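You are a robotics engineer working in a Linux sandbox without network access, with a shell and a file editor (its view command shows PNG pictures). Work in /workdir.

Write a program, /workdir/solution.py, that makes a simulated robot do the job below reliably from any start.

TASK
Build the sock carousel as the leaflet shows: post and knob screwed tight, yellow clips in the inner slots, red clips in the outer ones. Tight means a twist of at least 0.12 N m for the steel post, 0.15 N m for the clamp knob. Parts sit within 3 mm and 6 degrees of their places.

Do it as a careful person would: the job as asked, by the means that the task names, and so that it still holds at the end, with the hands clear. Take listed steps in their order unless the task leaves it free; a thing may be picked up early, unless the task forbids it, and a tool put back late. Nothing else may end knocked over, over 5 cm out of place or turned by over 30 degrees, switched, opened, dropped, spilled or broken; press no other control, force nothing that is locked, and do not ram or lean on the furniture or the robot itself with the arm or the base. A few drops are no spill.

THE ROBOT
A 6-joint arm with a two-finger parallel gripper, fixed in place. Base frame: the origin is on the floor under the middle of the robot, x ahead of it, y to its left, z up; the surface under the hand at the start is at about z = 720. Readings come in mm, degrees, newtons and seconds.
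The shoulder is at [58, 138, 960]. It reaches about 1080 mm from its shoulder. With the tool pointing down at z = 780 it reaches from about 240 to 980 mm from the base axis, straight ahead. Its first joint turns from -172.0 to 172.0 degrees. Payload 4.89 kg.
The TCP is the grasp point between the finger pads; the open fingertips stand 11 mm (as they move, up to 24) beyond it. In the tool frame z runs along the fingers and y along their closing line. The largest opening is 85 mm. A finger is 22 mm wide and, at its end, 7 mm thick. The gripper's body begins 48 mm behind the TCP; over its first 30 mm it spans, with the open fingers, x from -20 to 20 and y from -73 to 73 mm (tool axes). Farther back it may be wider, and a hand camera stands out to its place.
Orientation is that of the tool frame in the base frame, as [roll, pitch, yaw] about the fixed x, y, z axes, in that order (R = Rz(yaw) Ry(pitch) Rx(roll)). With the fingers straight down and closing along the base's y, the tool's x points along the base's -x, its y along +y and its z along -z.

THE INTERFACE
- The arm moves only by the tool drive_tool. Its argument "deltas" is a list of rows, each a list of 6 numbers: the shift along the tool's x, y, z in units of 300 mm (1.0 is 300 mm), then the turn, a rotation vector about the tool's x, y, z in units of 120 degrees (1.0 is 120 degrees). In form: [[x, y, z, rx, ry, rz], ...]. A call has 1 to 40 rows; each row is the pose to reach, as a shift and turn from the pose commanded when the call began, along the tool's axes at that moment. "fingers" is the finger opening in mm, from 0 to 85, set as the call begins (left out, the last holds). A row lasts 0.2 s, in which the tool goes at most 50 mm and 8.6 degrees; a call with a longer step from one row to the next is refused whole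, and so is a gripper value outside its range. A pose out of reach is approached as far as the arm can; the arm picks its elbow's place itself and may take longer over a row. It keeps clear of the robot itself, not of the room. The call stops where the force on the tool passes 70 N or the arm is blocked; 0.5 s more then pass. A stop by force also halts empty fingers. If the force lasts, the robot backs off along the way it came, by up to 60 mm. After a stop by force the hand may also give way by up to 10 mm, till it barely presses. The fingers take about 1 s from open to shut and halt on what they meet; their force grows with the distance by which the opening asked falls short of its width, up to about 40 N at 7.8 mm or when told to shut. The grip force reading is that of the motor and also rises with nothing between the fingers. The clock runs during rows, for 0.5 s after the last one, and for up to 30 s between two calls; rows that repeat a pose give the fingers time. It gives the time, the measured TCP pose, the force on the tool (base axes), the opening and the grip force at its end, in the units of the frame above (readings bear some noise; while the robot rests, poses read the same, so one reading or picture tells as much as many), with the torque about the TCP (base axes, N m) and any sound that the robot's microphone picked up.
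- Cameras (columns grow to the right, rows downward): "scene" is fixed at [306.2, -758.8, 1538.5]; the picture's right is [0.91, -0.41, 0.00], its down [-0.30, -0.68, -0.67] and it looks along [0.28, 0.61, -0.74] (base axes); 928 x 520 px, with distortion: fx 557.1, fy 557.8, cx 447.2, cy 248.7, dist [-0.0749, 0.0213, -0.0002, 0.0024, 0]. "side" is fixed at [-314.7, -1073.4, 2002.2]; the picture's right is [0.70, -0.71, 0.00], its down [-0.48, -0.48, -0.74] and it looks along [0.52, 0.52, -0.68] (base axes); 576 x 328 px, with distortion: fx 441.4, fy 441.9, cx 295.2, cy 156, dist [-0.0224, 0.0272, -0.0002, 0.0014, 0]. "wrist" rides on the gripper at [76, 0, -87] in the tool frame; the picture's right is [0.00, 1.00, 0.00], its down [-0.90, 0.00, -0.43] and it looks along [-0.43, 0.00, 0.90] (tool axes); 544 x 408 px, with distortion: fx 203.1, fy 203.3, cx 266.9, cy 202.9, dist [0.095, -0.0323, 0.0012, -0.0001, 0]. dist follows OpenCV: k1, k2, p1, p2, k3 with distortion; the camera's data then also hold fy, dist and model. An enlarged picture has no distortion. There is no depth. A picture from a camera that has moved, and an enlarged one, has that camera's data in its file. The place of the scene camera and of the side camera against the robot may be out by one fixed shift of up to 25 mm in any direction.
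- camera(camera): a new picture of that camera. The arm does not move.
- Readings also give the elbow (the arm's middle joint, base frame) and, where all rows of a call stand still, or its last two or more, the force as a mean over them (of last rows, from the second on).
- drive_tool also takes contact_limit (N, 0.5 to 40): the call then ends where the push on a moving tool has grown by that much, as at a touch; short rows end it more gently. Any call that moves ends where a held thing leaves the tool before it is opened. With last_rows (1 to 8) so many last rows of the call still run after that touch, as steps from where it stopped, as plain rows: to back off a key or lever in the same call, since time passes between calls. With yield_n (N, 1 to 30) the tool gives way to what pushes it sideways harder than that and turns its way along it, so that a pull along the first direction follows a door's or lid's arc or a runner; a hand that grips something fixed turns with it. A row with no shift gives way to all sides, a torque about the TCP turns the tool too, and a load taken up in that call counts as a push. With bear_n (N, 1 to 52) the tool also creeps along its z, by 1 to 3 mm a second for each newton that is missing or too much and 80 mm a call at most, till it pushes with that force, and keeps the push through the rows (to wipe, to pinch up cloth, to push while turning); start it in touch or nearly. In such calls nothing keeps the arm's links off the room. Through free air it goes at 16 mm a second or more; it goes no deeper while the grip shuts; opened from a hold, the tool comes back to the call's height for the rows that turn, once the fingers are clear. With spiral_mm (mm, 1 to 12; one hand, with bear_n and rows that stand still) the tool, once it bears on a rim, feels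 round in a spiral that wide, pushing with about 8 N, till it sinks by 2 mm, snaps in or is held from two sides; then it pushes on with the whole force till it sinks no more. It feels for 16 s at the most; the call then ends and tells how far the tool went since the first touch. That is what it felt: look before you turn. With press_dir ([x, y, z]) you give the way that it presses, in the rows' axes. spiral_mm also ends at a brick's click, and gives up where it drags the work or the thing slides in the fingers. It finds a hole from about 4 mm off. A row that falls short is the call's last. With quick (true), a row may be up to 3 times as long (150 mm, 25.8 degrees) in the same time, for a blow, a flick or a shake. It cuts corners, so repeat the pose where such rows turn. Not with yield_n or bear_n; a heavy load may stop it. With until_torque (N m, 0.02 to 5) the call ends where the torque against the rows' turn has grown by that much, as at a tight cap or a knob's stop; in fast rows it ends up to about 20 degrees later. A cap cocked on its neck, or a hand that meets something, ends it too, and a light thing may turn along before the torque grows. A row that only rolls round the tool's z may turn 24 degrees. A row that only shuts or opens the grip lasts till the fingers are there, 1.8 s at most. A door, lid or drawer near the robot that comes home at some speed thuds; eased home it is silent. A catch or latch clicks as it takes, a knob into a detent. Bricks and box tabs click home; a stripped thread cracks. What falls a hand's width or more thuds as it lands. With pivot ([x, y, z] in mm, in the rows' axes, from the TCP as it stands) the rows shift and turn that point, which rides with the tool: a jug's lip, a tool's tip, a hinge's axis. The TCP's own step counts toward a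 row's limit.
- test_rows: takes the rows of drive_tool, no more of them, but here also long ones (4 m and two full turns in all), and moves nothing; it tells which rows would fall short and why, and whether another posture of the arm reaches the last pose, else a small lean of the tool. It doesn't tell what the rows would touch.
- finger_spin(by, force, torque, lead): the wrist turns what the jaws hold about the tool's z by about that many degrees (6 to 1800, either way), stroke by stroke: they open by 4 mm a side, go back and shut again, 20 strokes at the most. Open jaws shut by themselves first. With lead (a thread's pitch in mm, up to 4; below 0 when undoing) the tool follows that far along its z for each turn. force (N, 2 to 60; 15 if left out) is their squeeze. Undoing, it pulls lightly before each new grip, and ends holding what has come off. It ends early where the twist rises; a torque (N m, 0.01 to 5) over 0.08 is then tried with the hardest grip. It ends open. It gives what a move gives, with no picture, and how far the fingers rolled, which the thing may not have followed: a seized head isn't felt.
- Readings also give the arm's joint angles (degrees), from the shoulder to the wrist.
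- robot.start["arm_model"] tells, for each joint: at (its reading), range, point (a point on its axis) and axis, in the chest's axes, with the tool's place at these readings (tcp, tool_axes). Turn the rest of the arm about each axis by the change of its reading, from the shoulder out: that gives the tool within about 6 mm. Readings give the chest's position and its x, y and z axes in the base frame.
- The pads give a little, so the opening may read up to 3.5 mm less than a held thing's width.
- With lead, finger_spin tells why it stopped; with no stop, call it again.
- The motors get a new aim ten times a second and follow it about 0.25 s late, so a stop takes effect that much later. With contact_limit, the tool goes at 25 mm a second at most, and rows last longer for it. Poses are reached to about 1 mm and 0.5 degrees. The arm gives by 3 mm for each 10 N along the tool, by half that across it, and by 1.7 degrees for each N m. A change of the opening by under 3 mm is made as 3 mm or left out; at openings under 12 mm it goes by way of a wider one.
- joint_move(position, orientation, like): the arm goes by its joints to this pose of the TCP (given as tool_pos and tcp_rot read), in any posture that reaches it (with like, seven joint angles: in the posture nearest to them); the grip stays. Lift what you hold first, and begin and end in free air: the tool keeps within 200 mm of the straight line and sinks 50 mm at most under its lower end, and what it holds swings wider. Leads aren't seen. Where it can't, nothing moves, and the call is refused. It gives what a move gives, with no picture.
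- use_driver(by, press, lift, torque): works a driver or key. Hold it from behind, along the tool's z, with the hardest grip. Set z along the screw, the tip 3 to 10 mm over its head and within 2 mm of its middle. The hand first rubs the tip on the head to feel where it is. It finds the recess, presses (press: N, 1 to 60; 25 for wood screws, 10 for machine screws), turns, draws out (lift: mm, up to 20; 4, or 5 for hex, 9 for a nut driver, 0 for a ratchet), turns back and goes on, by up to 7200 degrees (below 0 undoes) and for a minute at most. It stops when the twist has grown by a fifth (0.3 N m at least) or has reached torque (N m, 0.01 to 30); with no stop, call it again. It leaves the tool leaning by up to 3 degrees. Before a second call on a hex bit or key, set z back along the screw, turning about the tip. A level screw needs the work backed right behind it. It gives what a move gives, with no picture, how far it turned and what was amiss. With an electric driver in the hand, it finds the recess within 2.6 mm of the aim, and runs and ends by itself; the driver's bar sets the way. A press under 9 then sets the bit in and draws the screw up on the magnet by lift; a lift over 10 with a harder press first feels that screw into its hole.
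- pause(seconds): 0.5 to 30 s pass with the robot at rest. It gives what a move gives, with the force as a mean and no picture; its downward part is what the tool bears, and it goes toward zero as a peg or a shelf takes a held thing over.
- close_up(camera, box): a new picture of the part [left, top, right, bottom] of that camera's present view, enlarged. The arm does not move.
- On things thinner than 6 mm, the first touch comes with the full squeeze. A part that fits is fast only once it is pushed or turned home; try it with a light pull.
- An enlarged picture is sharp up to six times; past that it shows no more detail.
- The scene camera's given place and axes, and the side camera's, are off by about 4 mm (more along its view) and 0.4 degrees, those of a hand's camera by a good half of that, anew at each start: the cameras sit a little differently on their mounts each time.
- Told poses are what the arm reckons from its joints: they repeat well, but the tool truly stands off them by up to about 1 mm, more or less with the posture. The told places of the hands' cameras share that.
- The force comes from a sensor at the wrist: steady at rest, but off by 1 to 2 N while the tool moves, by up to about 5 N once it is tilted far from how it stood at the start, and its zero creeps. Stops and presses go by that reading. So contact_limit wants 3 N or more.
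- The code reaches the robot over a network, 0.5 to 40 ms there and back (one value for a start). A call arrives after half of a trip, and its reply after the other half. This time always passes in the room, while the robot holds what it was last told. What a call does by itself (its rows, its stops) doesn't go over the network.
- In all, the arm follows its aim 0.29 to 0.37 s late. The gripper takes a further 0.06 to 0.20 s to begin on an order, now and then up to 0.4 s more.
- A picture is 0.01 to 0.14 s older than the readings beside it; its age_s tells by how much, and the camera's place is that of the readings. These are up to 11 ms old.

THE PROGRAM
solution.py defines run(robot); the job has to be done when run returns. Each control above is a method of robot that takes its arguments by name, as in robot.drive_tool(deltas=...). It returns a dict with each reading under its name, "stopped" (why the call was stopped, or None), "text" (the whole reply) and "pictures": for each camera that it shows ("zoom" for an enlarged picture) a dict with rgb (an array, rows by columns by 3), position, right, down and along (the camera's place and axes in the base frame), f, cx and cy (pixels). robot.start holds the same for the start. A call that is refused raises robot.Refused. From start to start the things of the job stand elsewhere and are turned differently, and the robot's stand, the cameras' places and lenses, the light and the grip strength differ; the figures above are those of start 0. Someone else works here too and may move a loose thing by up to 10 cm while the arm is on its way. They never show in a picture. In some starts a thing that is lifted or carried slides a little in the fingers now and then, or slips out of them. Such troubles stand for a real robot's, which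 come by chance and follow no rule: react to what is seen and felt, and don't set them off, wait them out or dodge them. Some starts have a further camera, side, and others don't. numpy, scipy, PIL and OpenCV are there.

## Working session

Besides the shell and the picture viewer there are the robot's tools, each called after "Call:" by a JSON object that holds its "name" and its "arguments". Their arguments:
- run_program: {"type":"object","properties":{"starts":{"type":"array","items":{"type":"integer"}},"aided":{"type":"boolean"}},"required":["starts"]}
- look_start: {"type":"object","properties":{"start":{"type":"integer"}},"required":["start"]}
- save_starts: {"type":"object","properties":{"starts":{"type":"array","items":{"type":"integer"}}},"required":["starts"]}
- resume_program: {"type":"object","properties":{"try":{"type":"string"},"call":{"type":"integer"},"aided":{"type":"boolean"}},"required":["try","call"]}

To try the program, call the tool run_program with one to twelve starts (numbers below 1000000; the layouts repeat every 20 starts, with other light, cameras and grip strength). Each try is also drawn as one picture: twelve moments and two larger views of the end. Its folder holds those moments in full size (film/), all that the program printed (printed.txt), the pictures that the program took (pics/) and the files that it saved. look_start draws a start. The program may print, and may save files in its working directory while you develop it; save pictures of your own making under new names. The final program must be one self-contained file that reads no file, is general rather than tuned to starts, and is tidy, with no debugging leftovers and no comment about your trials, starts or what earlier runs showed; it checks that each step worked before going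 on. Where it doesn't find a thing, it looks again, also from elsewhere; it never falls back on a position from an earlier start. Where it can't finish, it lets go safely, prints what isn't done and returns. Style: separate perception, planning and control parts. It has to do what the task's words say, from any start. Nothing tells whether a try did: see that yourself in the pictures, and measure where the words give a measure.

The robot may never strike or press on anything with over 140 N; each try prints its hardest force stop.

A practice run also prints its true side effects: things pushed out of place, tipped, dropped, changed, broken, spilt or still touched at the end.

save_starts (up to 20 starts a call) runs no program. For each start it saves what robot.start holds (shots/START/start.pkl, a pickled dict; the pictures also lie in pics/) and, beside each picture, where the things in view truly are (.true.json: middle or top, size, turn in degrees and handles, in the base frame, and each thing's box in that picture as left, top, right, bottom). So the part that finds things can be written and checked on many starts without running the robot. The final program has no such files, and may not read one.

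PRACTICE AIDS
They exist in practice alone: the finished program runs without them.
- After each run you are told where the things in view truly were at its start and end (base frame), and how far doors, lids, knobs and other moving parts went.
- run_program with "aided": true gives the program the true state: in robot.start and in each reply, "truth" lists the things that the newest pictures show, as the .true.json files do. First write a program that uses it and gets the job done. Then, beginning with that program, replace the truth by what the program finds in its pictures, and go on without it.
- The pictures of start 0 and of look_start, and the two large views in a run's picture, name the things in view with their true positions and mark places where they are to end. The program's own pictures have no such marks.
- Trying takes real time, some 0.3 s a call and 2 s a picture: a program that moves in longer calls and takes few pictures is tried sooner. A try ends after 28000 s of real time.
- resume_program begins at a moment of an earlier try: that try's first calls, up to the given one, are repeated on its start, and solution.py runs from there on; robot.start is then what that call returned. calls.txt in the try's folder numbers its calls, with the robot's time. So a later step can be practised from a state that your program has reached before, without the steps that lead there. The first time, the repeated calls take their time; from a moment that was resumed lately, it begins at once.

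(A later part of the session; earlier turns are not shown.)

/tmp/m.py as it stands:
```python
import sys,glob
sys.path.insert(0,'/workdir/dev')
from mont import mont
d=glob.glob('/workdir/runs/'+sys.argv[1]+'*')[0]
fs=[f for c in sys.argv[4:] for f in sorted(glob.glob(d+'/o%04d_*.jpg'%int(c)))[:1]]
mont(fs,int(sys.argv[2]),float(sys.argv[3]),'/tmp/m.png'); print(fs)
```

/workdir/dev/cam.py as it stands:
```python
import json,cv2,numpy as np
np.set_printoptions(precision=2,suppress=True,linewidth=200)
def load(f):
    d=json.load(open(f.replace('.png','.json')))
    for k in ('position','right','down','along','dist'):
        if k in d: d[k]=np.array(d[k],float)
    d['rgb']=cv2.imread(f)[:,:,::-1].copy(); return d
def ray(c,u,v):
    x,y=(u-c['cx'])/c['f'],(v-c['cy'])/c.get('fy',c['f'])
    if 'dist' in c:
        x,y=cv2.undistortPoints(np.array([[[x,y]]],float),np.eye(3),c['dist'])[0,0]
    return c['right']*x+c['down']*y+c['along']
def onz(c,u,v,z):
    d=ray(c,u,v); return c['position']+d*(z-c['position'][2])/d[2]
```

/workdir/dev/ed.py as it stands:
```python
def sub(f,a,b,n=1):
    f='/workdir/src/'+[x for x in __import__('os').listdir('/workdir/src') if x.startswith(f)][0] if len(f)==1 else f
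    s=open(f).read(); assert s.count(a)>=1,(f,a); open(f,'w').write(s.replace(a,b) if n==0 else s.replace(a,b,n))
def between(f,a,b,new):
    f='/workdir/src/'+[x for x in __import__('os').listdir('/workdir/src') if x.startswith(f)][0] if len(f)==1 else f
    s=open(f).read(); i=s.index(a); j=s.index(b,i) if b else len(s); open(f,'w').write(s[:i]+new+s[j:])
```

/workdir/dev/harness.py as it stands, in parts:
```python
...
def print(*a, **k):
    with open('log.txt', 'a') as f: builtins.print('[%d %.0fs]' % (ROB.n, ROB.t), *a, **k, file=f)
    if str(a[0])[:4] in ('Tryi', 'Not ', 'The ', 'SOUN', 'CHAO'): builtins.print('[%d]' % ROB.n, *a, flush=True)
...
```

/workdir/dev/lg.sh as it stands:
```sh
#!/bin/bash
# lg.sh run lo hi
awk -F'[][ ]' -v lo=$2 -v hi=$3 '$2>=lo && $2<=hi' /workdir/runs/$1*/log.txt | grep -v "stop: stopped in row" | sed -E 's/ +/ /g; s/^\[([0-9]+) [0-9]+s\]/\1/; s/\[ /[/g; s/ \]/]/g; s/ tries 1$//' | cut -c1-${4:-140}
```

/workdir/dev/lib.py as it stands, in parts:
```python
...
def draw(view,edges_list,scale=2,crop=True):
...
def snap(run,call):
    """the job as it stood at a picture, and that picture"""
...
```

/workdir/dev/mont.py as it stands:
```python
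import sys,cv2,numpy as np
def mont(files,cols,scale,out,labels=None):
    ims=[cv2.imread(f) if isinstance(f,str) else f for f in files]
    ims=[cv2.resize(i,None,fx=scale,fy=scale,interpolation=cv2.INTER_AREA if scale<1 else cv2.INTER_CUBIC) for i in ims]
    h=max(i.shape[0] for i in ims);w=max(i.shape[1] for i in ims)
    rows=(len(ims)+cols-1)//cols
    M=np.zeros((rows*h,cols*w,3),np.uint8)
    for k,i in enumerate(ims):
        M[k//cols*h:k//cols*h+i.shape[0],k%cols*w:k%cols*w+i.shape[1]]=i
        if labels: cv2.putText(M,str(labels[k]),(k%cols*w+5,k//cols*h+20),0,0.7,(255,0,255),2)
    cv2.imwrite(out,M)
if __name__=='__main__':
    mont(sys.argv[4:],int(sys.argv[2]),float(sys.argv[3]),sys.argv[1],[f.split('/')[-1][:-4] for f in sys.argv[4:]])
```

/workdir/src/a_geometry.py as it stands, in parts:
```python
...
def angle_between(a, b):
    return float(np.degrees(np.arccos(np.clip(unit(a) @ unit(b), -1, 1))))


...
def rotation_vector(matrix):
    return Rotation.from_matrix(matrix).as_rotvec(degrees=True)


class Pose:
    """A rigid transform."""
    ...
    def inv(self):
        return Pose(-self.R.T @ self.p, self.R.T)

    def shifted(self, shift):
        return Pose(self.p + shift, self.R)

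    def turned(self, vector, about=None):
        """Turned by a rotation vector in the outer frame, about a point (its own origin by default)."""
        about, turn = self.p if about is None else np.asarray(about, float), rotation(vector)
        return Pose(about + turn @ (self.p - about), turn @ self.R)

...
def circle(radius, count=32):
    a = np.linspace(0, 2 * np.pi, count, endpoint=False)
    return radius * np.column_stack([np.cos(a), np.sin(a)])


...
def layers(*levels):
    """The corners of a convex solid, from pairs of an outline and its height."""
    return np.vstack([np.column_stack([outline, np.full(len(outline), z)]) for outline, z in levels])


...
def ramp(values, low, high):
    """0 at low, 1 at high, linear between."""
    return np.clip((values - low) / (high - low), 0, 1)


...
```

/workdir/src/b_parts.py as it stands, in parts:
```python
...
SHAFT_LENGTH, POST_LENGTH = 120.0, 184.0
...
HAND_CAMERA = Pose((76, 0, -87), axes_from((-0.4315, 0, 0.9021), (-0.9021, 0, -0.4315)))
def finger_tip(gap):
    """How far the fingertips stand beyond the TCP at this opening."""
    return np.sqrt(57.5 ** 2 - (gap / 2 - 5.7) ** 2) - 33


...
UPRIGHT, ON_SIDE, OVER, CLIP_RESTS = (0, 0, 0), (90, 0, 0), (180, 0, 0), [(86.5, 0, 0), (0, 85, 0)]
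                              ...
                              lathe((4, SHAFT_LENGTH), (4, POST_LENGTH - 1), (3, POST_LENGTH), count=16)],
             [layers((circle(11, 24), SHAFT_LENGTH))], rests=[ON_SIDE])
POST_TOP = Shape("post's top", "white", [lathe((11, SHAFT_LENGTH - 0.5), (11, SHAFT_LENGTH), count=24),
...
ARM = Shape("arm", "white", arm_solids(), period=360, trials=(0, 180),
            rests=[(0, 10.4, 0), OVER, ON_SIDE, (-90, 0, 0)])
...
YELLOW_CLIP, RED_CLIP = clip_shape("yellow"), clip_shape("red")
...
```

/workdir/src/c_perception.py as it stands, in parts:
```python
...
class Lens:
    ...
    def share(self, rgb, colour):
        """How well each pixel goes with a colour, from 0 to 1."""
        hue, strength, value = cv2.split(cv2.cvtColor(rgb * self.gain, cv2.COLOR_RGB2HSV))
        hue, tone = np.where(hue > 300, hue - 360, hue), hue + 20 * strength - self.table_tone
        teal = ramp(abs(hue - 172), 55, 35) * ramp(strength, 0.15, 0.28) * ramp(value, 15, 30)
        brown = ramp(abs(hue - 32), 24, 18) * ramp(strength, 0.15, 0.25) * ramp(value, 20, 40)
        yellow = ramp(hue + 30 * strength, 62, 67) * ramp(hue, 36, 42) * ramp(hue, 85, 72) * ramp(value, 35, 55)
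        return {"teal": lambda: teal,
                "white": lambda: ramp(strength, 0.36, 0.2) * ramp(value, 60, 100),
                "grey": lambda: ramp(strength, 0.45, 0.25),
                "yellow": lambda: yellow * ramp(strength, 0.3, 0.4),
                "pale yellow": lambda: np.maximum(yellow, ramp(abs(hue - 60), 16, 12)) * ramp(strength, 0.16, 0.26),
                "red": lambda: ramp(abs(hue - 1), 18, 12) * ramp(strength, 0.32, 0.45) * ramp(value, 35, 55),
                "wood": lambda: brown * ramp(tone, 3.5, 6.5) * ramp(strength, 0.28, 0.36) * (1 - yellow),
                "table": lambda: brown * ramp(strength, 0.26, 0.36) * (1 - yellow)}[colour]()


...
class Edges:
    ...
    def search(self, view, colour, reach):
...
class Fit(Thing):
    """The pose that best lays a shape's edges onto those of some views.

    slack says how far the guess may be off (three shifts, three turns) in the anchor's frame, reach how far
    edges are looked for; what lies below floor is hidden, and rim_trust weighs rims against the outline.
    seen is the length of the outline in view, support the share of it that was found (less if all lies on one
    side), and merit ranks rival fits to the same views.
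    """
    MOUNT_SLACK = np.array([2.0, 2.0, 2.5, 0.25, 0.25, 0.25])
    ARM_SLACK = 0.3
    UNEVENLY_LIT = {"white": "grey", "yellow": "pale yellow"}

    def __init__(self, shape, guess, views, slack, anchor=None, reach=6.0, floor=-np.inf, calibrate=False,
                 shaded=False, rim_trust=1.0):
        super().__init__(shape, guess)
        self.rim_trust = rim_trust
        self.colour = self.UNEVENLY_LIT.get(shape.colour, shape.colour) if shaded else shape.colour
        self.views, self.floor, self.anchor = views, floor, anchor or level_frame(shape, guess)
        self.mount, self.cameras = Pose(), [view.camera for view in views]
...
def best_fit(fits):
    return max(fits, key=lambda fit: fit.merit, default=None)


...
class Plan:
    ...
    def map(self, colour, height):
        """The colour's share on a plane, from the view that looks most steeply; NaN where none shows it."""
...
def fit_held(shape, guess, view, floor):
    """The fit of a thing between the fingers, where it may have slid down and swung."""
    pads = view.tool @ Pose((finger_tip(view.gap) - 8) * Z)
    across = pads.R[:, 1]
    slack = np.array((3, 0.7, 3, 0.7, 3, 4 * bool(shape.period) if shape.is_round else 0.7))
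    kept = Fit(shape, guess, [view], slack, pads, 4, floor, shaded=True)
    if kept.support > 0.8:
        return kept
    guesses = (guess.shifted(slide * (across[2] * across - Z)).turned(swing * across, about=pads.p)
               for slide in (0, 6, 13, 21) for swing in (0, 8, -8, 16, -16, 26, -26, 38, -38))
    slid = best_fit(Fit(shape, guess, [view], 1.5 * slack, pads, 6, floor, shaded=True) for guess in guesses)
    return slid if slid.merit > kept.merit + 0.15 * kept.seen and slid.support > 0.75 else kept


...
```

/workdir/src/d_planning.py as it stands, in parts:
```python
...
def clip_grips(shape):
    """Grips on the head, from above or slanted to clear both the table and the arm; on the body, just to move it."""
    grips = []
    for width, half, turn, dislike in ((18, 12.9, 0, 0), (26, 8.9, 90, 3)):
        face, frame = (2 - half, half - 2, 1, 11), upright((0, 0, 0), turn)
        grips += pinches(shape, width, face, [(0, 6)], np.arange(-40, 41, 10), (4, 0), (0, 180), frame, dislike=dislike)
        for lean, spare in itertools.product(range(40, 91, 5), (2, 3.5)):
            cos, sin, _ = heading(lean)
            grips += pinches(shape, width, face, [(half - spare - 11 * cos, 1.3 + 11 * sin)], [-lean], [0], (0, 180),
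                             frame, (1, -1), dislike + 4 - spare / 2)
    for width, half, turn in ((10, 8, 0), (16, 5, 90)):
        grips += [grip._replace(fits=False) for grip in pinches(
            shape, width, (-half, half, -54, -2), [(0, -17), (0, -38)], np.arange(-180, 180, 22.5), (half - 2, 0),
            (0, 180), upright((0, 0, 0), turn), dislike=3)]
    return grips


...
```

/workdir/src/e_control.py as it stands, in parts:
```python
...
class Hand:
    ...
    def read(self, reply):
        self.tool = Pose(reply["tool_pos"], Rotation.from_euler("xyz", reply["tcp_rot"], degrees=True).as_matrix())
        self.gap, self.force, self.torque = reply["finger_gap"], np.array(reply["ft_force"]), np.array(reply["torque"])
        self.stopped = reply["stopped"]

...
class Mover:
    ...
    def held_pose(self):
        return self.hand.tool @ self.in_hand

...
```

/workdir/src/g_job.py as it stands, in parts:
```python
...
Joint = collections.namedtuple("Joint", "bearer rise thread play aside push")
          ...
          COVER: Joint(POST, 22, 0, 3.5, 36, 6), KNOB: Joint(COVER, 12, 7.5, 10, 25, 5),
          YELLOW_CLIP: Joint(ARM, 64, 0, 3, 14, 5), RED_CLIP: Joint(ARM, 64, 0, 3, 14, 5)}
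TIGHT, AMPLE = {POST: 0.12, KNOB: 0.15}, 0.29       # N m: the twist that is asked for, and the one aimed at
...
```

```bash
cd /workdir && cp -r src /tmp/src_before && python - <<'E'
exec(open('/workdir/dev/ed.py').read())
sub('c','''                "pale yellow": lambda: np.maximum(yellow, ramp(abs(hue - 60), 16, 12)) * ramp(strength, 0.16, 0.26),
''','''                "dull yellow": lambda: np.max([yellow, ramp(abs(hue - 60), 16, 12), olive], 0)
                * ramp(strength, 0.16, 0.26),
''')
sub('c','''        return {"teal": lambda: teal,''','''        olive = ramp(abs(hue - 55), 19, 15) * ramp(strength, 0.42, 0.52) * ramp(abs(value - 80), 70, 50)
        return {"teal": lambda: teal,''')
sub('c','"yellow": "pale yellow"','"yellow": "dull yellow"')
E
cat > /tmp/ty2.py <<'E'
exec(open('/workdir/dev/lib.py').read())
import re,multiprocessing as mp
def work(run):
    out=[]
    calls=[(int(l[1:].split()[0]),l) for l in open(f'/workdir/runs/{run}/log.txt') if 'held yellow clip' in l]
    for c,l in calls[:14]:
        job,v=snap(run,c); m=job.mover
        f=fit_held(m.held.shape,m.held_pose,v,-np.inf)
        old=np.array(re.search(r'shift \[([^\]]*)\]',l).group(1).split(),float)
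        d=f.pose(f.shape.centre)-m.held_pose(f.shape.centre)
        out.append((run,c,f.support,float(re.search(r'sup (\S+)',l).group(1)),old,d))
    return out
runs=[d.split('/')[-1] for d in sorted(glob.glob('/workdir/runs/03[17]_*'))]
with mp.Pool(2) as p: R=p.map(work,runs)
for r in R:
    if r:
        print(r[0][0],'mean %.2f (%.2f) min %.2f (%.2f)'%(np.mean([x[2] for x in r]),np.mean([x[3] for x in r]),min(x[2] for x in r),min(x[3] for x in r)),[(x[1],x[4].tolist(),x[5].round(1).tolist()) for x in r if np.linalg.norm(x[4]-x[5])>1.2][:4])
E
python /tmp/ty2.py
```

```text
031_start140 mean 0.83 (0.71) min 0.71 (0.55) [(311, [-5.4, 13.4, 1.9], [-0.1, -0.3, -0.0]), (313, [0.1, 0.9, 0.5], [5.3, -12.2, 4.9]), (325, [0.8, -0.6, -0.2], [0.7, 0.5, 0.5])]
031_start141 mean 0.92 (0.90) min 0.86 (0.83) [(417, [0.2, -1.2, -5.5], [0.3, 0.2, -4.9]), (430, [0.5, -1.2, -0.2], [0.7, 0.3, 0.5]), (443, [-0.2, -2.5, -1.1], [0.1, -0.8, -0.2]), (459, [-0.3, -0.9, -0.1], [-0.0, 0.5, 0.7])]
031_start142 mean 0.88 (0.85) min 0.80 (0.68) [(315, [0.3, -0.7, -1.9], [-0.0, -0.8, -0.2])]
031_start143 mean 0.91 (0.88) min 0.81 (0.73) []
031_start144 mean 0.90 (0.91) min 0.77 (0.83) [(324, [-1.1, -1.9, -1.0], [-1.1, -0.5, -0.1]), (337, [-0.4, -2.0, -1.1], [-0.3, -0.6, -0.3])]
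031_start145 mean 0.95 (0.94) min 0.93 (0.91) [(341, [1.4, 2.7, -1.1], [1.0, 2.3, 0.1])]
031_start146 mean 0.92 (0.92) min 0.83 (0.76) []
031_start147 mean 0.89 (0.90) min 0.81 (0.85) [(360, [-0.2, -1.5, -1.8], [-0.2, -0.1, -1.1])]
031_start148 mean 0.89 (0.80) min 0.79 (0.69) []
031_start149 mean 0.92 (0.91) min 0.84 (0.86) [(351, [-0.1, 2.4, -1.6], [-0.4, 2.1, -0.5]), (362, [-0.2, -1.5, -1.6], [-0.2, -0.2, -1.0])]
031_start150 mean 0.88 (0.86) min 0.76 (0.75) []
031_start151 mean 0.95 (0.93) min 0.90 (0.87) [(311, [-0.4, -1.0, -1.1], [-0.3, 0.2, -0.5])]
037_start152 mean 0.89 (0.74) min 0.80 (0.65) [(286, [-0.3, -0.4, 3.5], [-0.1, -0.4, -0.1]), (288, [-0.7, 0.6, 0.5], [0.3, 0.3, -3.7]), (294, [-0.1, -0.0, -0.2], [0.8, -0.3, -4.3]), (302, [0.3, -0.0, -0.2], [0.9, -0.2, -4.1])]
037_start153 mean 0.93 (0.92) min 0.87 (0.78) [(318, [0.8, -0.8, -1.3], [0.8, 0.3, -0.8]), (332, [-0.1, -2.0, -0.5], [-0.0, -0.9, 0.1])]
037_start154 mean 0.90 (0.85) min 0.75 (0.59) [(303, [0.8, -0.4, -1.4], [0.8, 0.4, -0.1])]
037_start155 mean 0.89 (0.87) min 0.79 (0.60) [(336, [-0.8, -0.7, -0.7], [-0.7, 0.7, 0.2])]
037_start157 mean 0.88 (0.88) min 0.73 (0.78) [(278, [-0.6, -2.0, -2.2], [-0.5, -0.4, -1.3]), (291, [-0.4, -0.7, -1.0], [-0.3, -2.1, -1.5]), (320, [-1.6, 0.1, -1.3], [-2.1, -0.5, 0.3])]
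037_start158 mean 0.89 (0.87) min 0.82 (0.74) []
037_start159 mean 0.90 (0.90) min 0.83 (0.80) []
037_start161 mean 0.92 (0.89) min 0.84 (0.75) [(332, [-0.2, -0.4, -1.0], [0.0, 0.7, -0.4])]
037_start162 mean 0.89 (0.87) min 0.80 (0.70) [(319, [0.3, -0.2, -2.0], [0.1, -0.1, -0.3]), (334, [-1.1, 0.2, 1.0], [-0.6, -0.0, -0.1])]
037_start165 mean 0.94 (0.91) min 0.87 (0.79) [(343, [1.2, -0.3, -0.0], [1.3, 1.1, 0.8])]
037_start169 mean 0.87 (0.81) min 0.82 (0.69) [(435, [0.4, -1.8, -0.4], [0.5, -0.6, 0.1]), (449, [0.2, -2.1, -1.4], [0.3, -0.6, -0.6])]
```

```bash
cd /workdir && dev/lg.sh 031_start140 300 325 150; python /tmp/m.py 031_start140 3 0.9 303 311 313 >/dev/null; for s in "red clip" "arm" "hub" "cover" "knob" "post"; do grep -h "held $s sup" runs/03[17]_*/log.txt | sed -E 's/.*sup ([0-9.]+).*/\1/' | sort -n | awk -v s="$s" '{a[NR]=$1} END{print s, NR, a[1], a[int(NR*.02)+1], a[int(NR*.1)+1], a[int(NR*.5)]}'; done
```

```text
301 WAIT shifted [-12.62 36.9 5.] lean 45
303 held yellow clip sup 0.55 n81 shift [0.1 -0.3 -0.1] turn [0. -0. 0.] tries 37
303 fitted arm sup 0.89 n184 shift [0. -0.1 -0.4] turn [-0.2 -0.1 -0.1]
305 move err [-0.4 -0.05 60.17] F [-1.4 -0.2 2.1] gap 18.1
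307 move err [-0.19 -0.56 60.63] F [0.3 -0.9 2.5] gap 18.1
309 WAIT shifted [-12.33 37. 5.] lean 45
311 held yellow clip sup 0.78 n51 shift [-5.4 13.4 1.9] turn [24.3 9.5 -0.] tries 37
311 fitted arm sup 0.89 n180 shift [-0.2 -0.1 -0.3] turn [-0.1 -0.1 0.1]
311 WAIT shifted [15.21 -35.91 5.] lean 19
313 held yellow clip sup 0.63 n84 shift [0.1 0.9 0.5] turn [-0.1 -0.1 -0.2] tries 37
313 fitted arm sup 0.99 n246 shift [0.1 0.2 0.4] turn [0.1 0. 0.]
315 move err [0.28 0.11 2.58] F [0.1 0. 2.] gap 18.1
319 fitted yellow clip sup 0.97 n112 shift [0.3 -0.2 -0.7] turn [0.1 0.1 0.1]
319 STEP fit the yellow clip
319 route yellow clip [665.1 -382. 789.] yaw 90.2 tilt 0.0 None 5.7s
319 route yellow clip [615.1 -382.5 789.2] yaw 89.7 tilt 0.0 None 0.0s
319 route yellow clip [515. -383.2 789.1] yaw 90.9 tilt 0.0 cost 1.1 at [0. 0. 26.] lean 0/1 j6 36/1 open 32 0.2s
321 loose yellow clip sup 0.91 n123 shift [-0.2 1.1 0.5] turn [-0.2 -0. -0.5]
322 move err [-0.19 -0.08 -0.22] F [0.3 0.3 -0.1] gap 32.9
325 held yellow clip sup 0.70 n146 shift [0.8 -0.6 -0.2] turn [-1.6 0.8 0.] tries 37
red clip 231 0.71 0.74 0.79 0.92
arm 377 0.76 0.81 0.90 0.96
hub 48 0.96 0.96 0.97 0.98
cover 68 0.73 0.79 0.83 0.88
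knob 68 0.54 0.56 0.73 0.86
post 54 0.79 0.80 0.82 0.88
```

View /tmp/m.png

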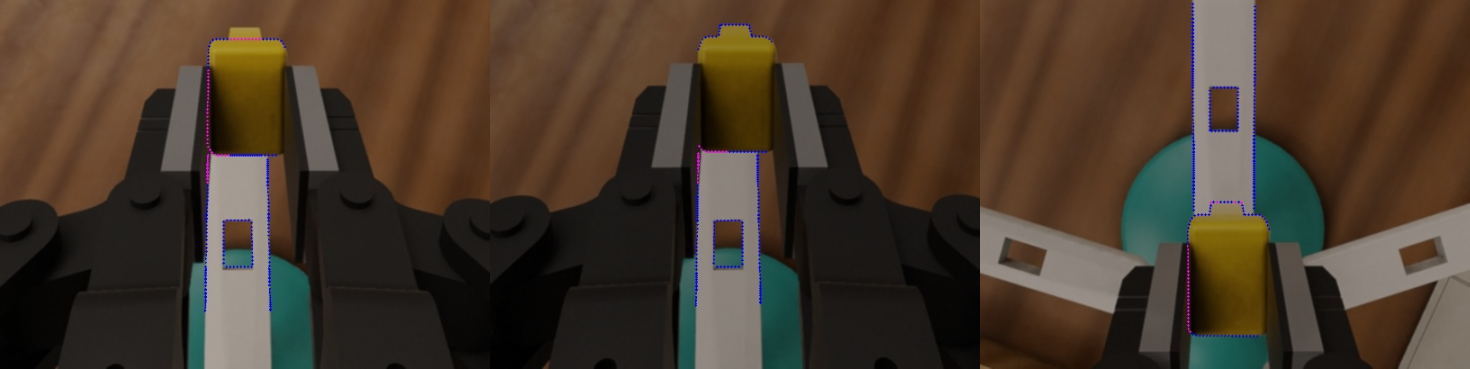

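```bash
cd /workdir && dev/lg.sh 031_start140 280 301 170 | head -30; cat > /tmp/t140.py <<'E'
exec(open('/workdir/dev/lib.py').read())
ims=[]
for c in (303,311,313):
    job,view=snap('031_start140',c); m=job.mover; shape=m.held.shape; guess=m.held_pose; floor=-np.inf
    pads = view.tool @ Pose((finger_tip(view.gap) - 8) * Z)
    across = pads.R[:, 1]
    slack = np.array((3, 0.7, 3, 0.7, 3,0.7))
    kept = Fit(shape, guess, [view], slack, pads, 4, floor, shaded=True)
    guesses = [guess.shifted(slide * (across[2] * across - Z)).turned(swing * across, about=pads.p)
               for slide in (0, 6, 13, 21) for swing in (0, 8, -8, 16, -16, 26, -26, 38, -38)]
    fs=sorted([Fit(shape, g, [view], 1.5 * slack, pads, 6, floor, shaded=True) for g in guesses],key=lambda f:-f.merit)
    ang=lambda f:round(float(np.degrees(np.arctan2(*(view.tool.R.T@-f.pose.R[:,2])[[0,2]]))))
    print(c,[(round(f.support,2),round(f.merit),f.seen,ang(f)) for f in [kept]+fs[:6]])
    ims+=[draw(view,kept.found,2.5),draw(view,fs[0].found,2.5)]
H=max(i.shape[0] for i in ims)
cv2.imwrite('/tmp/n.png',np.hstack([np.pad(i,((0,H-i.shape[0]),(0,4),(0,0))) for i in ims]))
E
python /tmp/t140.py
```

```text
280 move err [-0.42 -0.01 -0.06] F [-0.7 0.3 0.3] gap 31.5
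283 held yellow clip sup 0.58 n128 shift [1.1 -0.5 -0.8] turn [-0.8 0.2 0.1] tries 37
283 WAIT shifted [15.72 -35.69 5.] lean 20
285 held yellow clip sup 0.77 n75 shift [4.8 -12.7 3.] turn [-22.8 -9.2 0.] tries 37
285 fitted arm sup 0.96 n244 shift [-1.4 0.9 0.] turn [0.1 0. -0.1]
285 WAIT shifted [-12.93 36.79 5.] lean 45
287 held yellow clip sup 0.63 n61 shift [0.3 -0.7 0.7] turn [-0. -0. 0.] tries 37
287 fitted arm sup 0.98 n184 shift [0.2 -0.3 0.2] turn [0. -0. 0.1]
289 move err [0.16 0.67 60.66] F [-1.2 -0.3 2.1] gap 18.1
291 move err [-0.08 -0.7 60.68] F [-0.4 -1.2 1.8] gap 18.1
293 WAIT shifted [-12.94 36.79 5.] lean 45
295 held yellow clip sup 0.57 n81 shift [0.1 0.3 0.5] turn [0. -0. -0.1] tries 37
295 fitted arm sup 0.98 n181 shift [-0.1 0.5 0.2] turn [0. -0. -0.]
297 move err [0.41 -0.15 60.42] F [-0.8 -0.5 2.7] gap 18.1
299 move err [0.32 -0.44 60.65] F [-1.1 -0.7 2.7] gap 18.1
301 WAIT shifted [-12.62 36.9 5.] lean 45
303 [(np.float64(0.71), 26, 81, -45), (np.float64(0.75), 34, 80, -19), (np.float64(0.74), 32, 78, -19), (np.float64(0.74), 32, 78, -19), (np.float64(0.72), 27, 81, -45), (np.float64(0.7), 24, 81, -45), (np.float64(0.7), 23, 80, -45)]
311 [(np.float64(0.81), 33, 56, -45), (np.float64(0.89), 44, 51, -19), (np.float64(0.89), 44, 51, -19), (np.float64(0.89), 44, 51, -19), (np.float64(0.81), 33, 57, -45), (np.float64(0.76), 22, 46, -37), (np.float64(0.68), 20, 80, -45)]
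313 [(np.float64(0.74), 33, 83, -19), (np.float64(0.83), 52, 83, -45), (np.float64(0.82), 51, 85, -24), (np.float64(0.82), 50, 84, -23), (np.float64(0.82), 50, 84, -23), (np.float64(0.8), 46, 85, -24), (np.float64(0.8), 43, 77, -35)]
```

```bash
cd /workdir && python - <<'E'
exec(open('/workdir/dev/ed.py').read())
sub('c','''    slid = best_fit(Fit(shape, guess, [view], 1.5 * slack, pads, 6, floor, shaded=True) for guess in guesses)
''','''    slid = max((Fit(shape, other, [view], 1.5 * slack, pads, 6, floor, shaded=True) for other in guesses),
               key=lambda fit: fit.merit - 0.25 * angle_between(fit.pose.R[:, 2], guess.R[:, 2]))
''')
sub('d','''    for width, half, turn in ((10, 8, 0), (16, 5, 90)):
''','''    grips = [grip._replace(dislike=grip.dislike + 2 * (angle_between(grip.tool(HAND_CAMERA.p), Z) < 20))
             for grip in grips]                     # seen end-on, the head hides the body
    for width, half, turn in ((10, 8, 0), (16, 5, 90)):
''')
sub('g','YELLOW_CLIP: Joint(ARM, 64, 0, 3, 14, 5), RED_CLIP: Joint(ARM, 64, 0, 3, 14, 5)','YELLOW_CLIP: Joint(ARM, 64, 0, 8, 14, 5), RED_CLIP: Joint(ARM, 64, 0, 8, 14, 5)')
E
python /tmp/ty2.py | grep -E "start140|start152" ; grep -n "def angle_between" -A3 src/a_geometry.py; dev/lg.sh 037_start158 44 130 170
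```

```text
031_start140 mean 0.82 (0.71) min 0.71 (0.55) [(285, [4.8, -12.7, 3.0], [-0.3, -0.1, -0.3]), (311, [-5.4, 13.4, 1.9], [-0.1, -0.3, -0.0]), (313, [0.1, 0.9, 0.5], [1.0, -0.9, 1.4]), (325, [0.8, -0.6, -0.2], [0.7, 0.5, 0.5])]
037_start152 mean 0.89 (0.74) min 0.80 (0.65) [(286, [-0.3, -0.4, 3.5], [-0.1, -0.4, -0.1]), (288, [-0.7, 0.6, 0.5], [0.3, 0.3, -3.7]), (294, [-0.1, -0.0, -0.2], [0.8, -0.3, -4.3]), (302, [0.3, -0.0, -0.2], [0.9, -0.2, -4.1])]
39:def angle_between(a, b):
40-    return float(np.degrees(np.arccos(np.clip(unit(a) @ unit(b), -1, 1))))
41-
42-
45 loose post's top sup 0.91 n133 shift [-0.5 0.4 -0.6] turn [-0.2 -0.4 -0.]
46 move err [-0.11 0.83 -0.18] F [6.4 -0.4 0.8] gap 35.9
47 GRIPFORCE 35.6
49 held post sup 0.86 n208 shift [-0. -1.1 -0.8] turn [-0.2 0.1 -0.2]
49 WAIT shifted [16.74 -52.39 15.] lean 45
51 held post sup 0.87 n211 shift [-3.4 3.5 1.] turn [8.4 3.7 0.6] tries 37
51 fitted foot sup 0.98 n139 shift [-0.7 -0.1 -1.1] turn [-0.1 -0. -0.]
51 WAIT shifted [10.67 -53.95 15.] lean 36
53 held post sup 0.86 n216 shift [-0.1 0.1 0.] turn [0. 0. 0.]
53 fitted foot sup 0.98 n132 shift [-0.2 -0. -0.3] turn [0. -0. 0.]
55 move err [-0.32 -0.38 2.47] F [-3.2 3.6 0.6] gap 22.1
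59 UNSEEN post's top sup 0.00 n146 shift [0. 0. 0.] turn [0. 0. 0.] tries 3
61 UNSEEN post's top sup 0.00 n143 shift [0. 0. 0.] turn [0. 0. 0.] tries 3
63 UNSEEN post's top sup 0.07 n148 shift [-4. -0.8 0.1] turn [0.3 -1.4 0.] tries 3
63 Trying again, since the post is not seen in its place.
87 stock True {'hub': 1, 'arm': 5, 'cover': 1, 'knob': 1, 'yellow clip': 5, 'red clip': 5, 'post': 1} 7.8s level 718.9
87 new post [705.4 -62.7 733.2] yaw -168.4 tilt 82.7
87 route post [705.4 -62.7 733.2] yaw -168.4 tilt 82.7 cost 9.5 at [0. 11. 111.] lean 38/45 j6 -98/0 open 36 0.1s
89 loose lying post's bright stripe sup 0.63 n168 shift [-1.3 -0. -0.5] turn [0.2 0. -0.1] tries 2
91 anyhow lying post's bright stripe sup 0.62 n214 shift [1.4 -3.4 -2.] turn [4.9 -24.5 177.4] tries 6
91 route post [682.6 50.5 747.3] yaw 10.6 tilt 98.6 None 0.2s
93 loose lying post's bright stripe sup 0.44 n154 shift [-1. 5.8 -0.1] turn [-0.1 -0. 0.5] tries 2
95 anyhow lying post's bright stripe sup 0.72 n193 shift [0.2 -2.5 2.2] turn [-7.3 27.8 -176.9] tries 6
95 route post [704.8 -62.4 730.1] yaw -168.0 tilt 80.0 cost 9.6 at [0. 9. 159.] lean 35/45 j6 86/53 open 22 0.1s
97 loose lying post's bright stripe sup 0.69 n115 shift [-1.8 -2.2 0.9] turn [-1.3 -0.2 -1.4] tries 2
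99 anyhow lying post's bright stripe sup 0.67 n277 shift [0. -1.2 -1.6] turn [-1.4 0.6 -0.2] tries 6
99 route post [701.4 -66.6 732.1] yaw -169.6 tilt 82.6 cost 9.5 at [0. 11. 111.] lean 38/45 j6 -97/0 open 36 0.1s
101 loose lying post's bright stripe sup 0.61 n171 shift [-0.4 3.5 0.9] turn [0. 0. 0.8] tries 2
103 anyhow lying post's bright stripe sup 0.54 n620 shift [-0.3 1.6 1.4] turn [-1.4 0.7 -0.] tries 6
103 Trying again, since the post is not where it was.
127 stock True {'hub': 1, 'arm': 5, 'cover': 1, 'knob': 1, 'yellow clip': 5, 'red clip': 5, 'post': 1} 7.7s level 718.9
127 new post [705.6 -62.6 732.8] yaw -168.3 tilt 82.5
127 route post [705.6 -62.6 732.8] yaw -168.3 tilt 82.5 cost 9.5 at [0. 11. 111.] lean 38/45 j6 -98/0 open 36 0.1s
129 loose lying post's bright stripe sup 0.64 n168 shift [-1.6 0.4 -0.3] turn [0. -0. -0.3] tries 2
```

```bash
cd /workdir && dev/lg.sh 037_start158 36 45 170; dev/lg.sh 037_start158 129 150 170; sed -n '44,60p' runs/037_start158/calls.txt | cut -c1-160; python /tmp/m.py 037_start158 3 0.9 45 49 51 53 59 61 >/dev/null; cat runs/037_start158/printed.txt | head
```

```text
38 move err [-0.54 0.12 5.3] F [0.2 0. -15.6] gap 7.6
39 move err [0.6 0.3 10.] F [-0.4 -0.2 -14.2] gap 7.6
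43 carried to [781.12 0.26 720.89]
43 route post [958.9 -545.4 726.1] yaw -0.0 tilt 0.0 cost 13.4 at [-11. 3. 111.] lean 45/45 j6 159/39 open 36 0.1s
45 loose post's top sup 0.91 n133 shift [-0.5 0.4 -0.6] turn [-0.2 -0.4 -0.]
129 loose lying post's bright stripe sup 0.64 n168 shift [-1.6 0.4 -0.3] turn [0. -0. -0.3] tries 2
131 anyhow lying post's bright stripe sup 0.59 n311 shift [-0.1 0.1 -0.2] turn [-0.7 0.5 0.1] tries 6
133 move err [0.25 -0.33 0.16] F [4.2 -3.1 2.1] gap 36.3
134 GRIPFORCE 35.7
136 held post sup 0.80 n124 shift [-0.9 0.1 -8.6] turn [-3.3 0.2 -0.6] tries 37
138 held post sup 0.89 n113 shift [-1.7 -1.4 -0.1] turn [-0.3 0.5 -0.4]
138 fitted foot sup 0.95 n62 shift [0.2 -0.6 0.2] turn [-0. 0. 0.]
140 move err [-0.21 -0.2 12.61] F [6.8 0.2 -0.5] gap 21.6
142 SPIRAL [5.5 -1.2 -5.9] [5. 0.1 -0.6] time_s: 290.4 tool_pos: [766.4, 3.1, 858.8] tcp_rot: [-179.8, 49.2, 168.6] ft_force: [5.0, 0.1, -0.6] mean force: [9.79, -1.13, 6
146 fitted post's top sup 0.77 n181 shift [4.6 -1.4 -0.2] turn [0.5 1.4 0.]
146 STEP screw the post tight
148 fitted post's top sup 0.69 n147 shift [-0.8 -0.2 0.1] turn [0.1 0. 0.]
149 move err [0.09 0.11 0.12] F [0. 0.4 0.9] gap 30.9
44 112.2 s drive_tool
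45 112.3 s close_up
46 115.9 s drive_tool
47 117.1 s drive_tool
48 118.5 s drive_tool
49 118.5 s close_up
50 123.9 s drive_tool
51 123.9 s close_up
52 125.7 s drive_tool
53 125.8 s close_up
54 127.8 s drive_tool
55 131.6 s drive_tool
56 132.4 s drive_tool
57 133.7 s drive_tool
58 135.1 s drive_tool
59 135.1 s close_up
60 139.0 s drive_tool
[63] Trying again, since the post is not seen in its place.
[103] Trying again, since the post is not where it was.
[539] The carousel is built.
```

View /tmp/m.png

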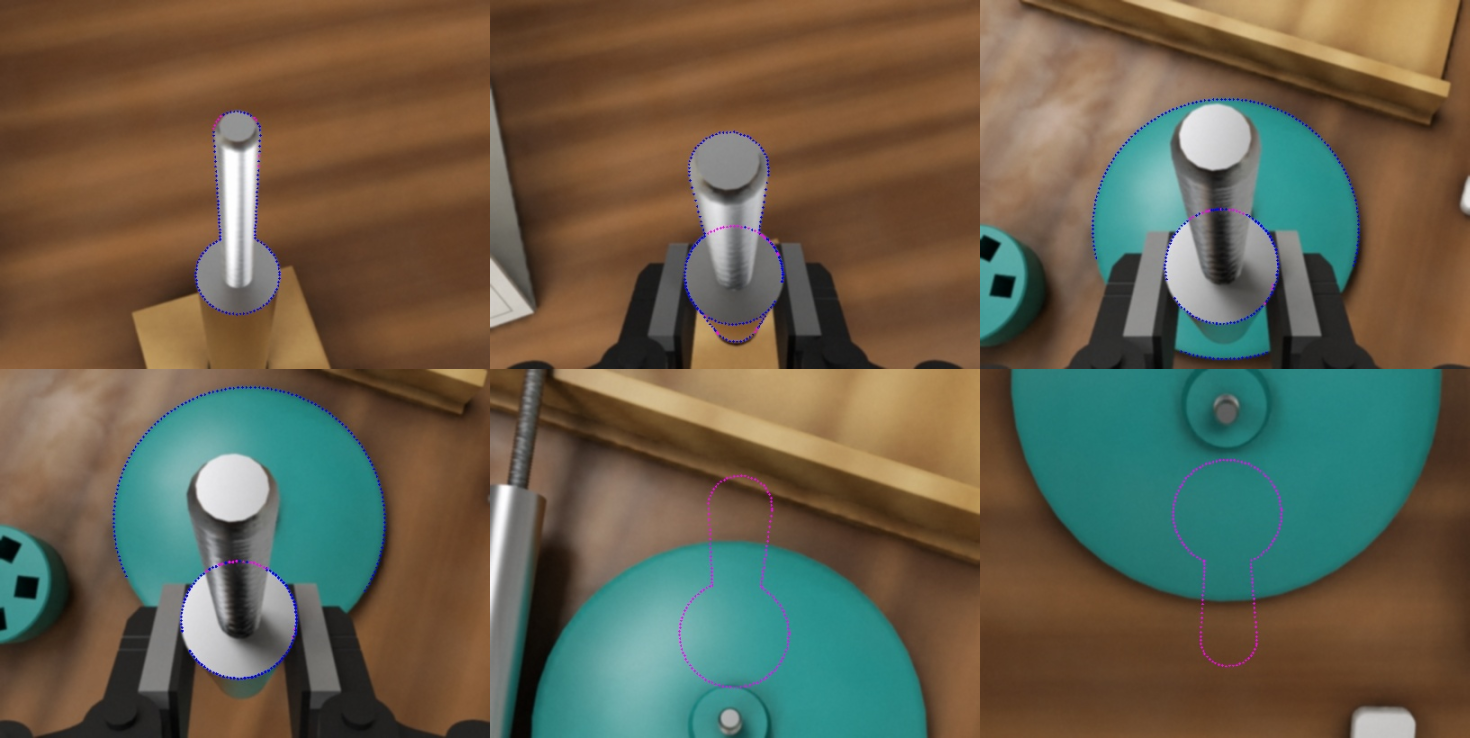

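```bash
cd /workdir && cat > /tmp/t158.py <<'E'
exec(open('/workdir/dev/lib.py').read())
ims=[]
for c in (49,51):
    job,view=snap('037_start158',c); m=job.mover; shape=m.held.shape; guess=m.held_pose; floor=-np.inf
    pads = view.tool @ Pose((finger_tip(view.gap) - 8) * Z)
    across = pads.R[:, 1]
    slack = np.array((3, 0.7, 3, 0.7, 3,0))
    kept = Fit(shape, guess, [view], slack, pads, 4, floor, shaded=True)
    guesses = [guess.shifted(slide * (across[2] * across - Z)).turned(swing * across, about=pads.p)
               for slide in (0, 6, 13, 21) for swing in (0, 8, -8, 16, -16, 26, -26, 38, -38)]
    fs=sorted([Fit(shape, g, [view], 1.5 * slack, pads, 6, floor, shaded=True) for g in guesses],key=lambda f:-f.merit)
    ang=lambda f:round(float(np.degrees(np.arctan2(*(view.tool.R.T@-f.pose.R[:,2])[[0,2]]))),1)
    print(c,[(float(round(f.support,2)),round(f.merit),f.seen,ang(f)) for f in [kept]+fs[:6]])
    ims+=[draw(view,kept.found,2.5),draw(view,fs[0].found,2.5)]
H=max(i.shape[0] for i in ims)
cv2.imwrite('/tmp/n.png',np.hstack([np.pad(i,((0,H-i.shape[0]),(0,4),(0,0))) for i in ims]))
E
python /tmp/t158.py
```

```text
49 [(0.86, 140, 208, -45.0), (0.87, 146, 208, -45.0), (0.85, 138, 208, -45.0), (0.53, -42, 250, -51.4), (0.46, -46, 141, -44.8), (0.52, -48, 247, -49.4), (0.46, -65, 195, -36.5)]
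51 [(0.68, 54, 247, -45.0), (0.87, 148, 211, -35.9), (0.82, 136, 241, -45.2), (0.69, 60, 247, -45.0), (0.61, 11, 281, -50.9), (0.55, -34, 289, -51.8), (0.54, -35, 275, -55.2)]
```

View /tmp/n.png

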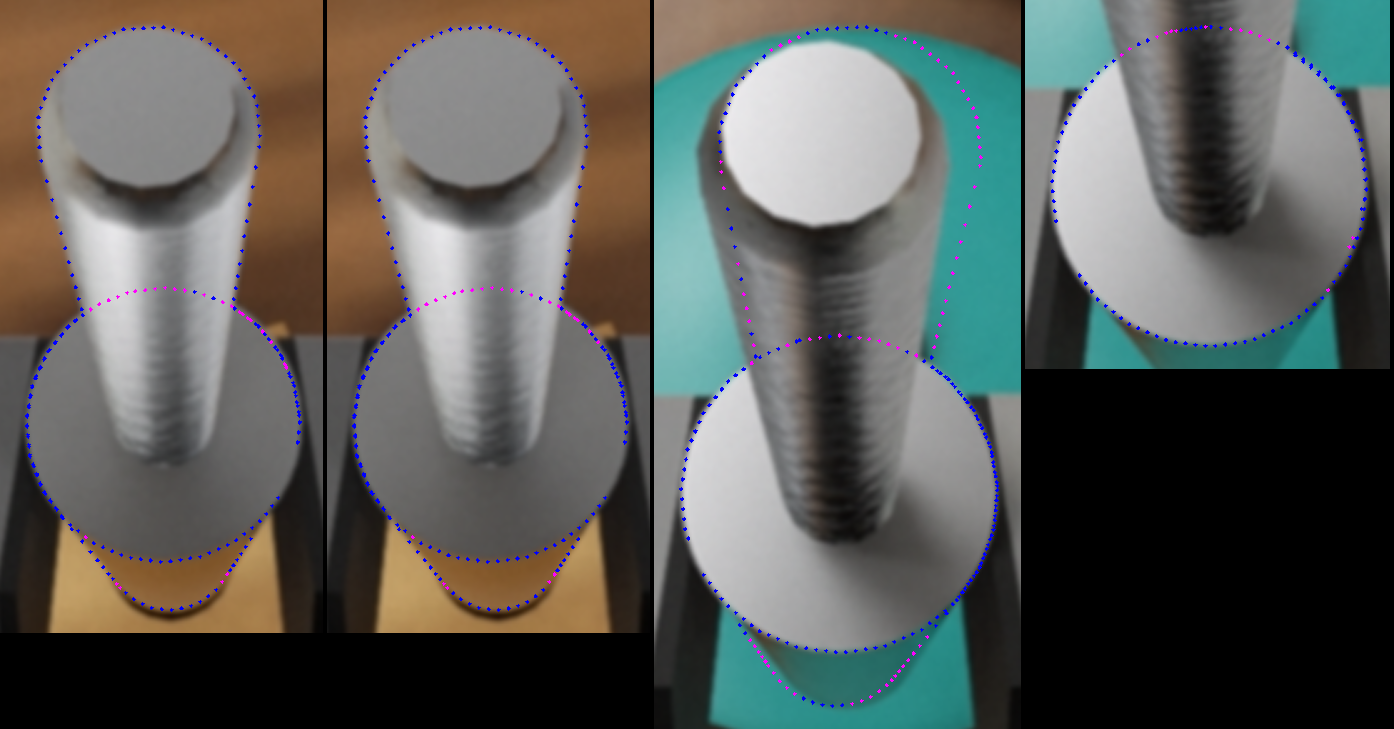

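```bash
cd /workdir && python - <<'E'
exec(open('/workdir/dev/ed.py').read())
sub('b','''             [layers((circle(11, 24), SHAFT_LENGTH))], rests=[ON_SIDE])''','''             [layers((circle(11, 24), SHAFT_LENGTH)), layers((circle(3.05, 16), POST_LENGTH))], rests=[ON_SIDE])''')
E
python /tmp/t158.py; cat > /tmp/tp.py <<'E'
exec(open('/workdir/dev/lib.py').read())
import re,multiprocessing as mp
name=sys.argv[1]
def work(run):
    out=[]
    calls=[(int(l[1:].split()[0]),l) for l in open(f'/workdir/runs/{run}/log.txt') if f'held {name} sup' in l]
    for c,l in calls[:14]:
        try: job,v=snap(run,c)
        except Exception as e: continue
        m=job.mover
        f=fit_held(m.held.shape,m.held_pose,v,-np.inf)
        old=np.array(re.search(r'shift \[([^\]]*)\]',l).group(1).split(),float)
        ot=np.array(re.search(r'turn \[([^\]]*)\]',l).group(1).split(),float)
        d=f.pose(f.shape.centre)-m.held_pose(f.shape.centre); t=m.held_pose.R@rotation_vector((m.held_pose.inv()@f.pose).R)
        out.append((run,c,f.support,float(re.search(r'sup (\S+)',l).group(1)),old,d,ot,t))
    return out
runs=[d.split('/')[-1] for d in sorted(glob.glob('/workdir/runs/02[67]_*')+glob.glob('/workdir/runs/03[017]_*'))]
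with mp.Pool(2) as p: R=p.map(work,runs)
R=[x for r in R for x in r]
print(len(R),'mean %.2f (%.2f) min %.2f (%.2f)'%(np.mean([x[2] for x in R]),np.mean([x[3] for x in R]),min(x[2] for x in R),min(x[3] for x in R)))
for x in R:
    if np.linalg.norm(x[4]-x[5])>0.8 or np.linalg.norm(x[6]-x[7])>0.7 or x[2]<0.7: print(x[0],x[1],'%.2f (%.2f)'%x[2:4],x[5].round(1),x[7].round(1),'was',x[4],x[6])
E
python /tmp/tp.py post
```

```text
49 [(0.78, 130, 270, -45.1), (0.78, 130, 270, -45.1), (0.78, 123, 263, -44.9), (0.5, -58, 239, -34.7), (0.41, -78, 170, -45.2), (0.36, -82, 141, -28.1), (0.37, -84, 151, -17.9)]
51 [(0.65, 43, 313, -45.0), (0.87, 212, 310, -45.2), (0.65, 36, 266, -34.7), (0.61, 12, 304, -43.8), (0.58, -16, 341, -50.0), (0.57, -20, 290, -56.9), (0.55, -40, 342, -52.4)]
122 mean 0.88 (0.88) min 0.60 (0.79)
026_start88 38 0.77 (0.88) [ 1.1 -0.4 -0.7] [ 0.6  0.6 -0. ] was [0.9 0.  0.5] [0.5 0.5 0. ]
031_start141 116 0.93 (0.89) [ 1.6 -0.7 -4.4] [-0.7 -0.5 -0. ] was [ 2.1 -1.6 -3. ] [-1.1 -0.7 -0. ]
031_start151 51 0.86 (0.86) [-0.4 -1.1  0.1] [-0.4 -0.1 -0.1] was [-0.5 -1.2  1. ] [-0.4 -0.1 -0.1]
037_start158 49 0.78 (0.86) [-0.1 -1.1  0.1] [-0.2  0.2 -0.3] was [-0.  -1.1 -0.8] [-0.2  0.1 -0.2]
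037_start158 51 0.87 (0.87) [-1.5 -0.6  0.5] [-0.1 -0.3 -0.2] was [-3.4  3.5  1. ] [8.4 3.7 0.6]
037_start158 53 0.83 (0.86) [ 1.8 -3.9  0.2] [-8.4 -4.  -1.2] was [-0.1  0.1  0. ] [0. 0. 0.]
037_start159 54 0.60 (0.91) [-0.5  0.4 -0.9] [ 0.3  0.4 -0. ] was [ -0.6   0.3 -37.2] [0.5 0.2 0. ]
```

```bash
cd /workdir && dev/lg.sh 037_start159 44 66 150; sed -e "s/for c in (49,51)/for c in (54,)/; s/037_start158/037_start159/; s/(0, 6, 13, 21)/(0, 6, 13, 21, 30, 40)/; s/f.seen,ang(f))/f.seen,ang(f),round(f.pose.p[2]-guess.p[2]))/" /tmp/t158.py > /tmp/t159.py; python /tmp/t159.py
```

```text
45 move err [-0.31 0.15 3.76] F [0.5 -0.4 0.4] gap 33.9
48 route post [626.5 -529.8 725.6] yaw 0.0 tilt 0.1 cost 0.0 at [0. 0. 162.] lean 0/0 j6 7/-0 open 22 0.1s
50 loose post's top sup 0.98 n132 shift [0.1 0.8 -0.4] turn [-0.6 -0.3 -0.]
51 move err [0.18 -0.67 0.82] F [0.7 0.1 0.7] gap 21.6
52 GRIPFORCE 35.5
54 held post sup 0.91 n137 shift [-0.6 0.3 -37.2] turn [0.5 0.2 0.] tries 37
56 held post sup 0.87 n128 shift [-0.2 -0.8 -3.5] turn [-0.2 0. -0.]
56 fitted foot sup 0.98 n154 shift [-1.6 -0.9 0.5] turn [-0. -0. 0.]
58 move err [-0.49 0.44 8.38] F [-1.4 1.3 -0.3] gap 7.2
62 fitted post's top sup 0.97 n106 shift [-0.5 0.5 1.3] turn [-0.3 -0.6 0.]
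62 STEP screw the post tight
64 fitted post's top sup 0.72 n143 shift [0.4 0.6 0.2] turn [-0. 0.1 -0.]
65 move err [-0.09 -0.1 -0.15] F [0.1 0.3 -0.1] gap 30.7
54 [(0.6, 3, 148, 0.4, -1), (0.93, 132, 149, 0.6, -38), (0.92, 126, 149, 0.5, -38), (0.87, 108, 148, -0.7, -36), (0.72, 50, 147, 4.5, -35), (0.71, 45, 145, 4.4, -34), (0.6, 6, 133, 3.4, -11)]
```

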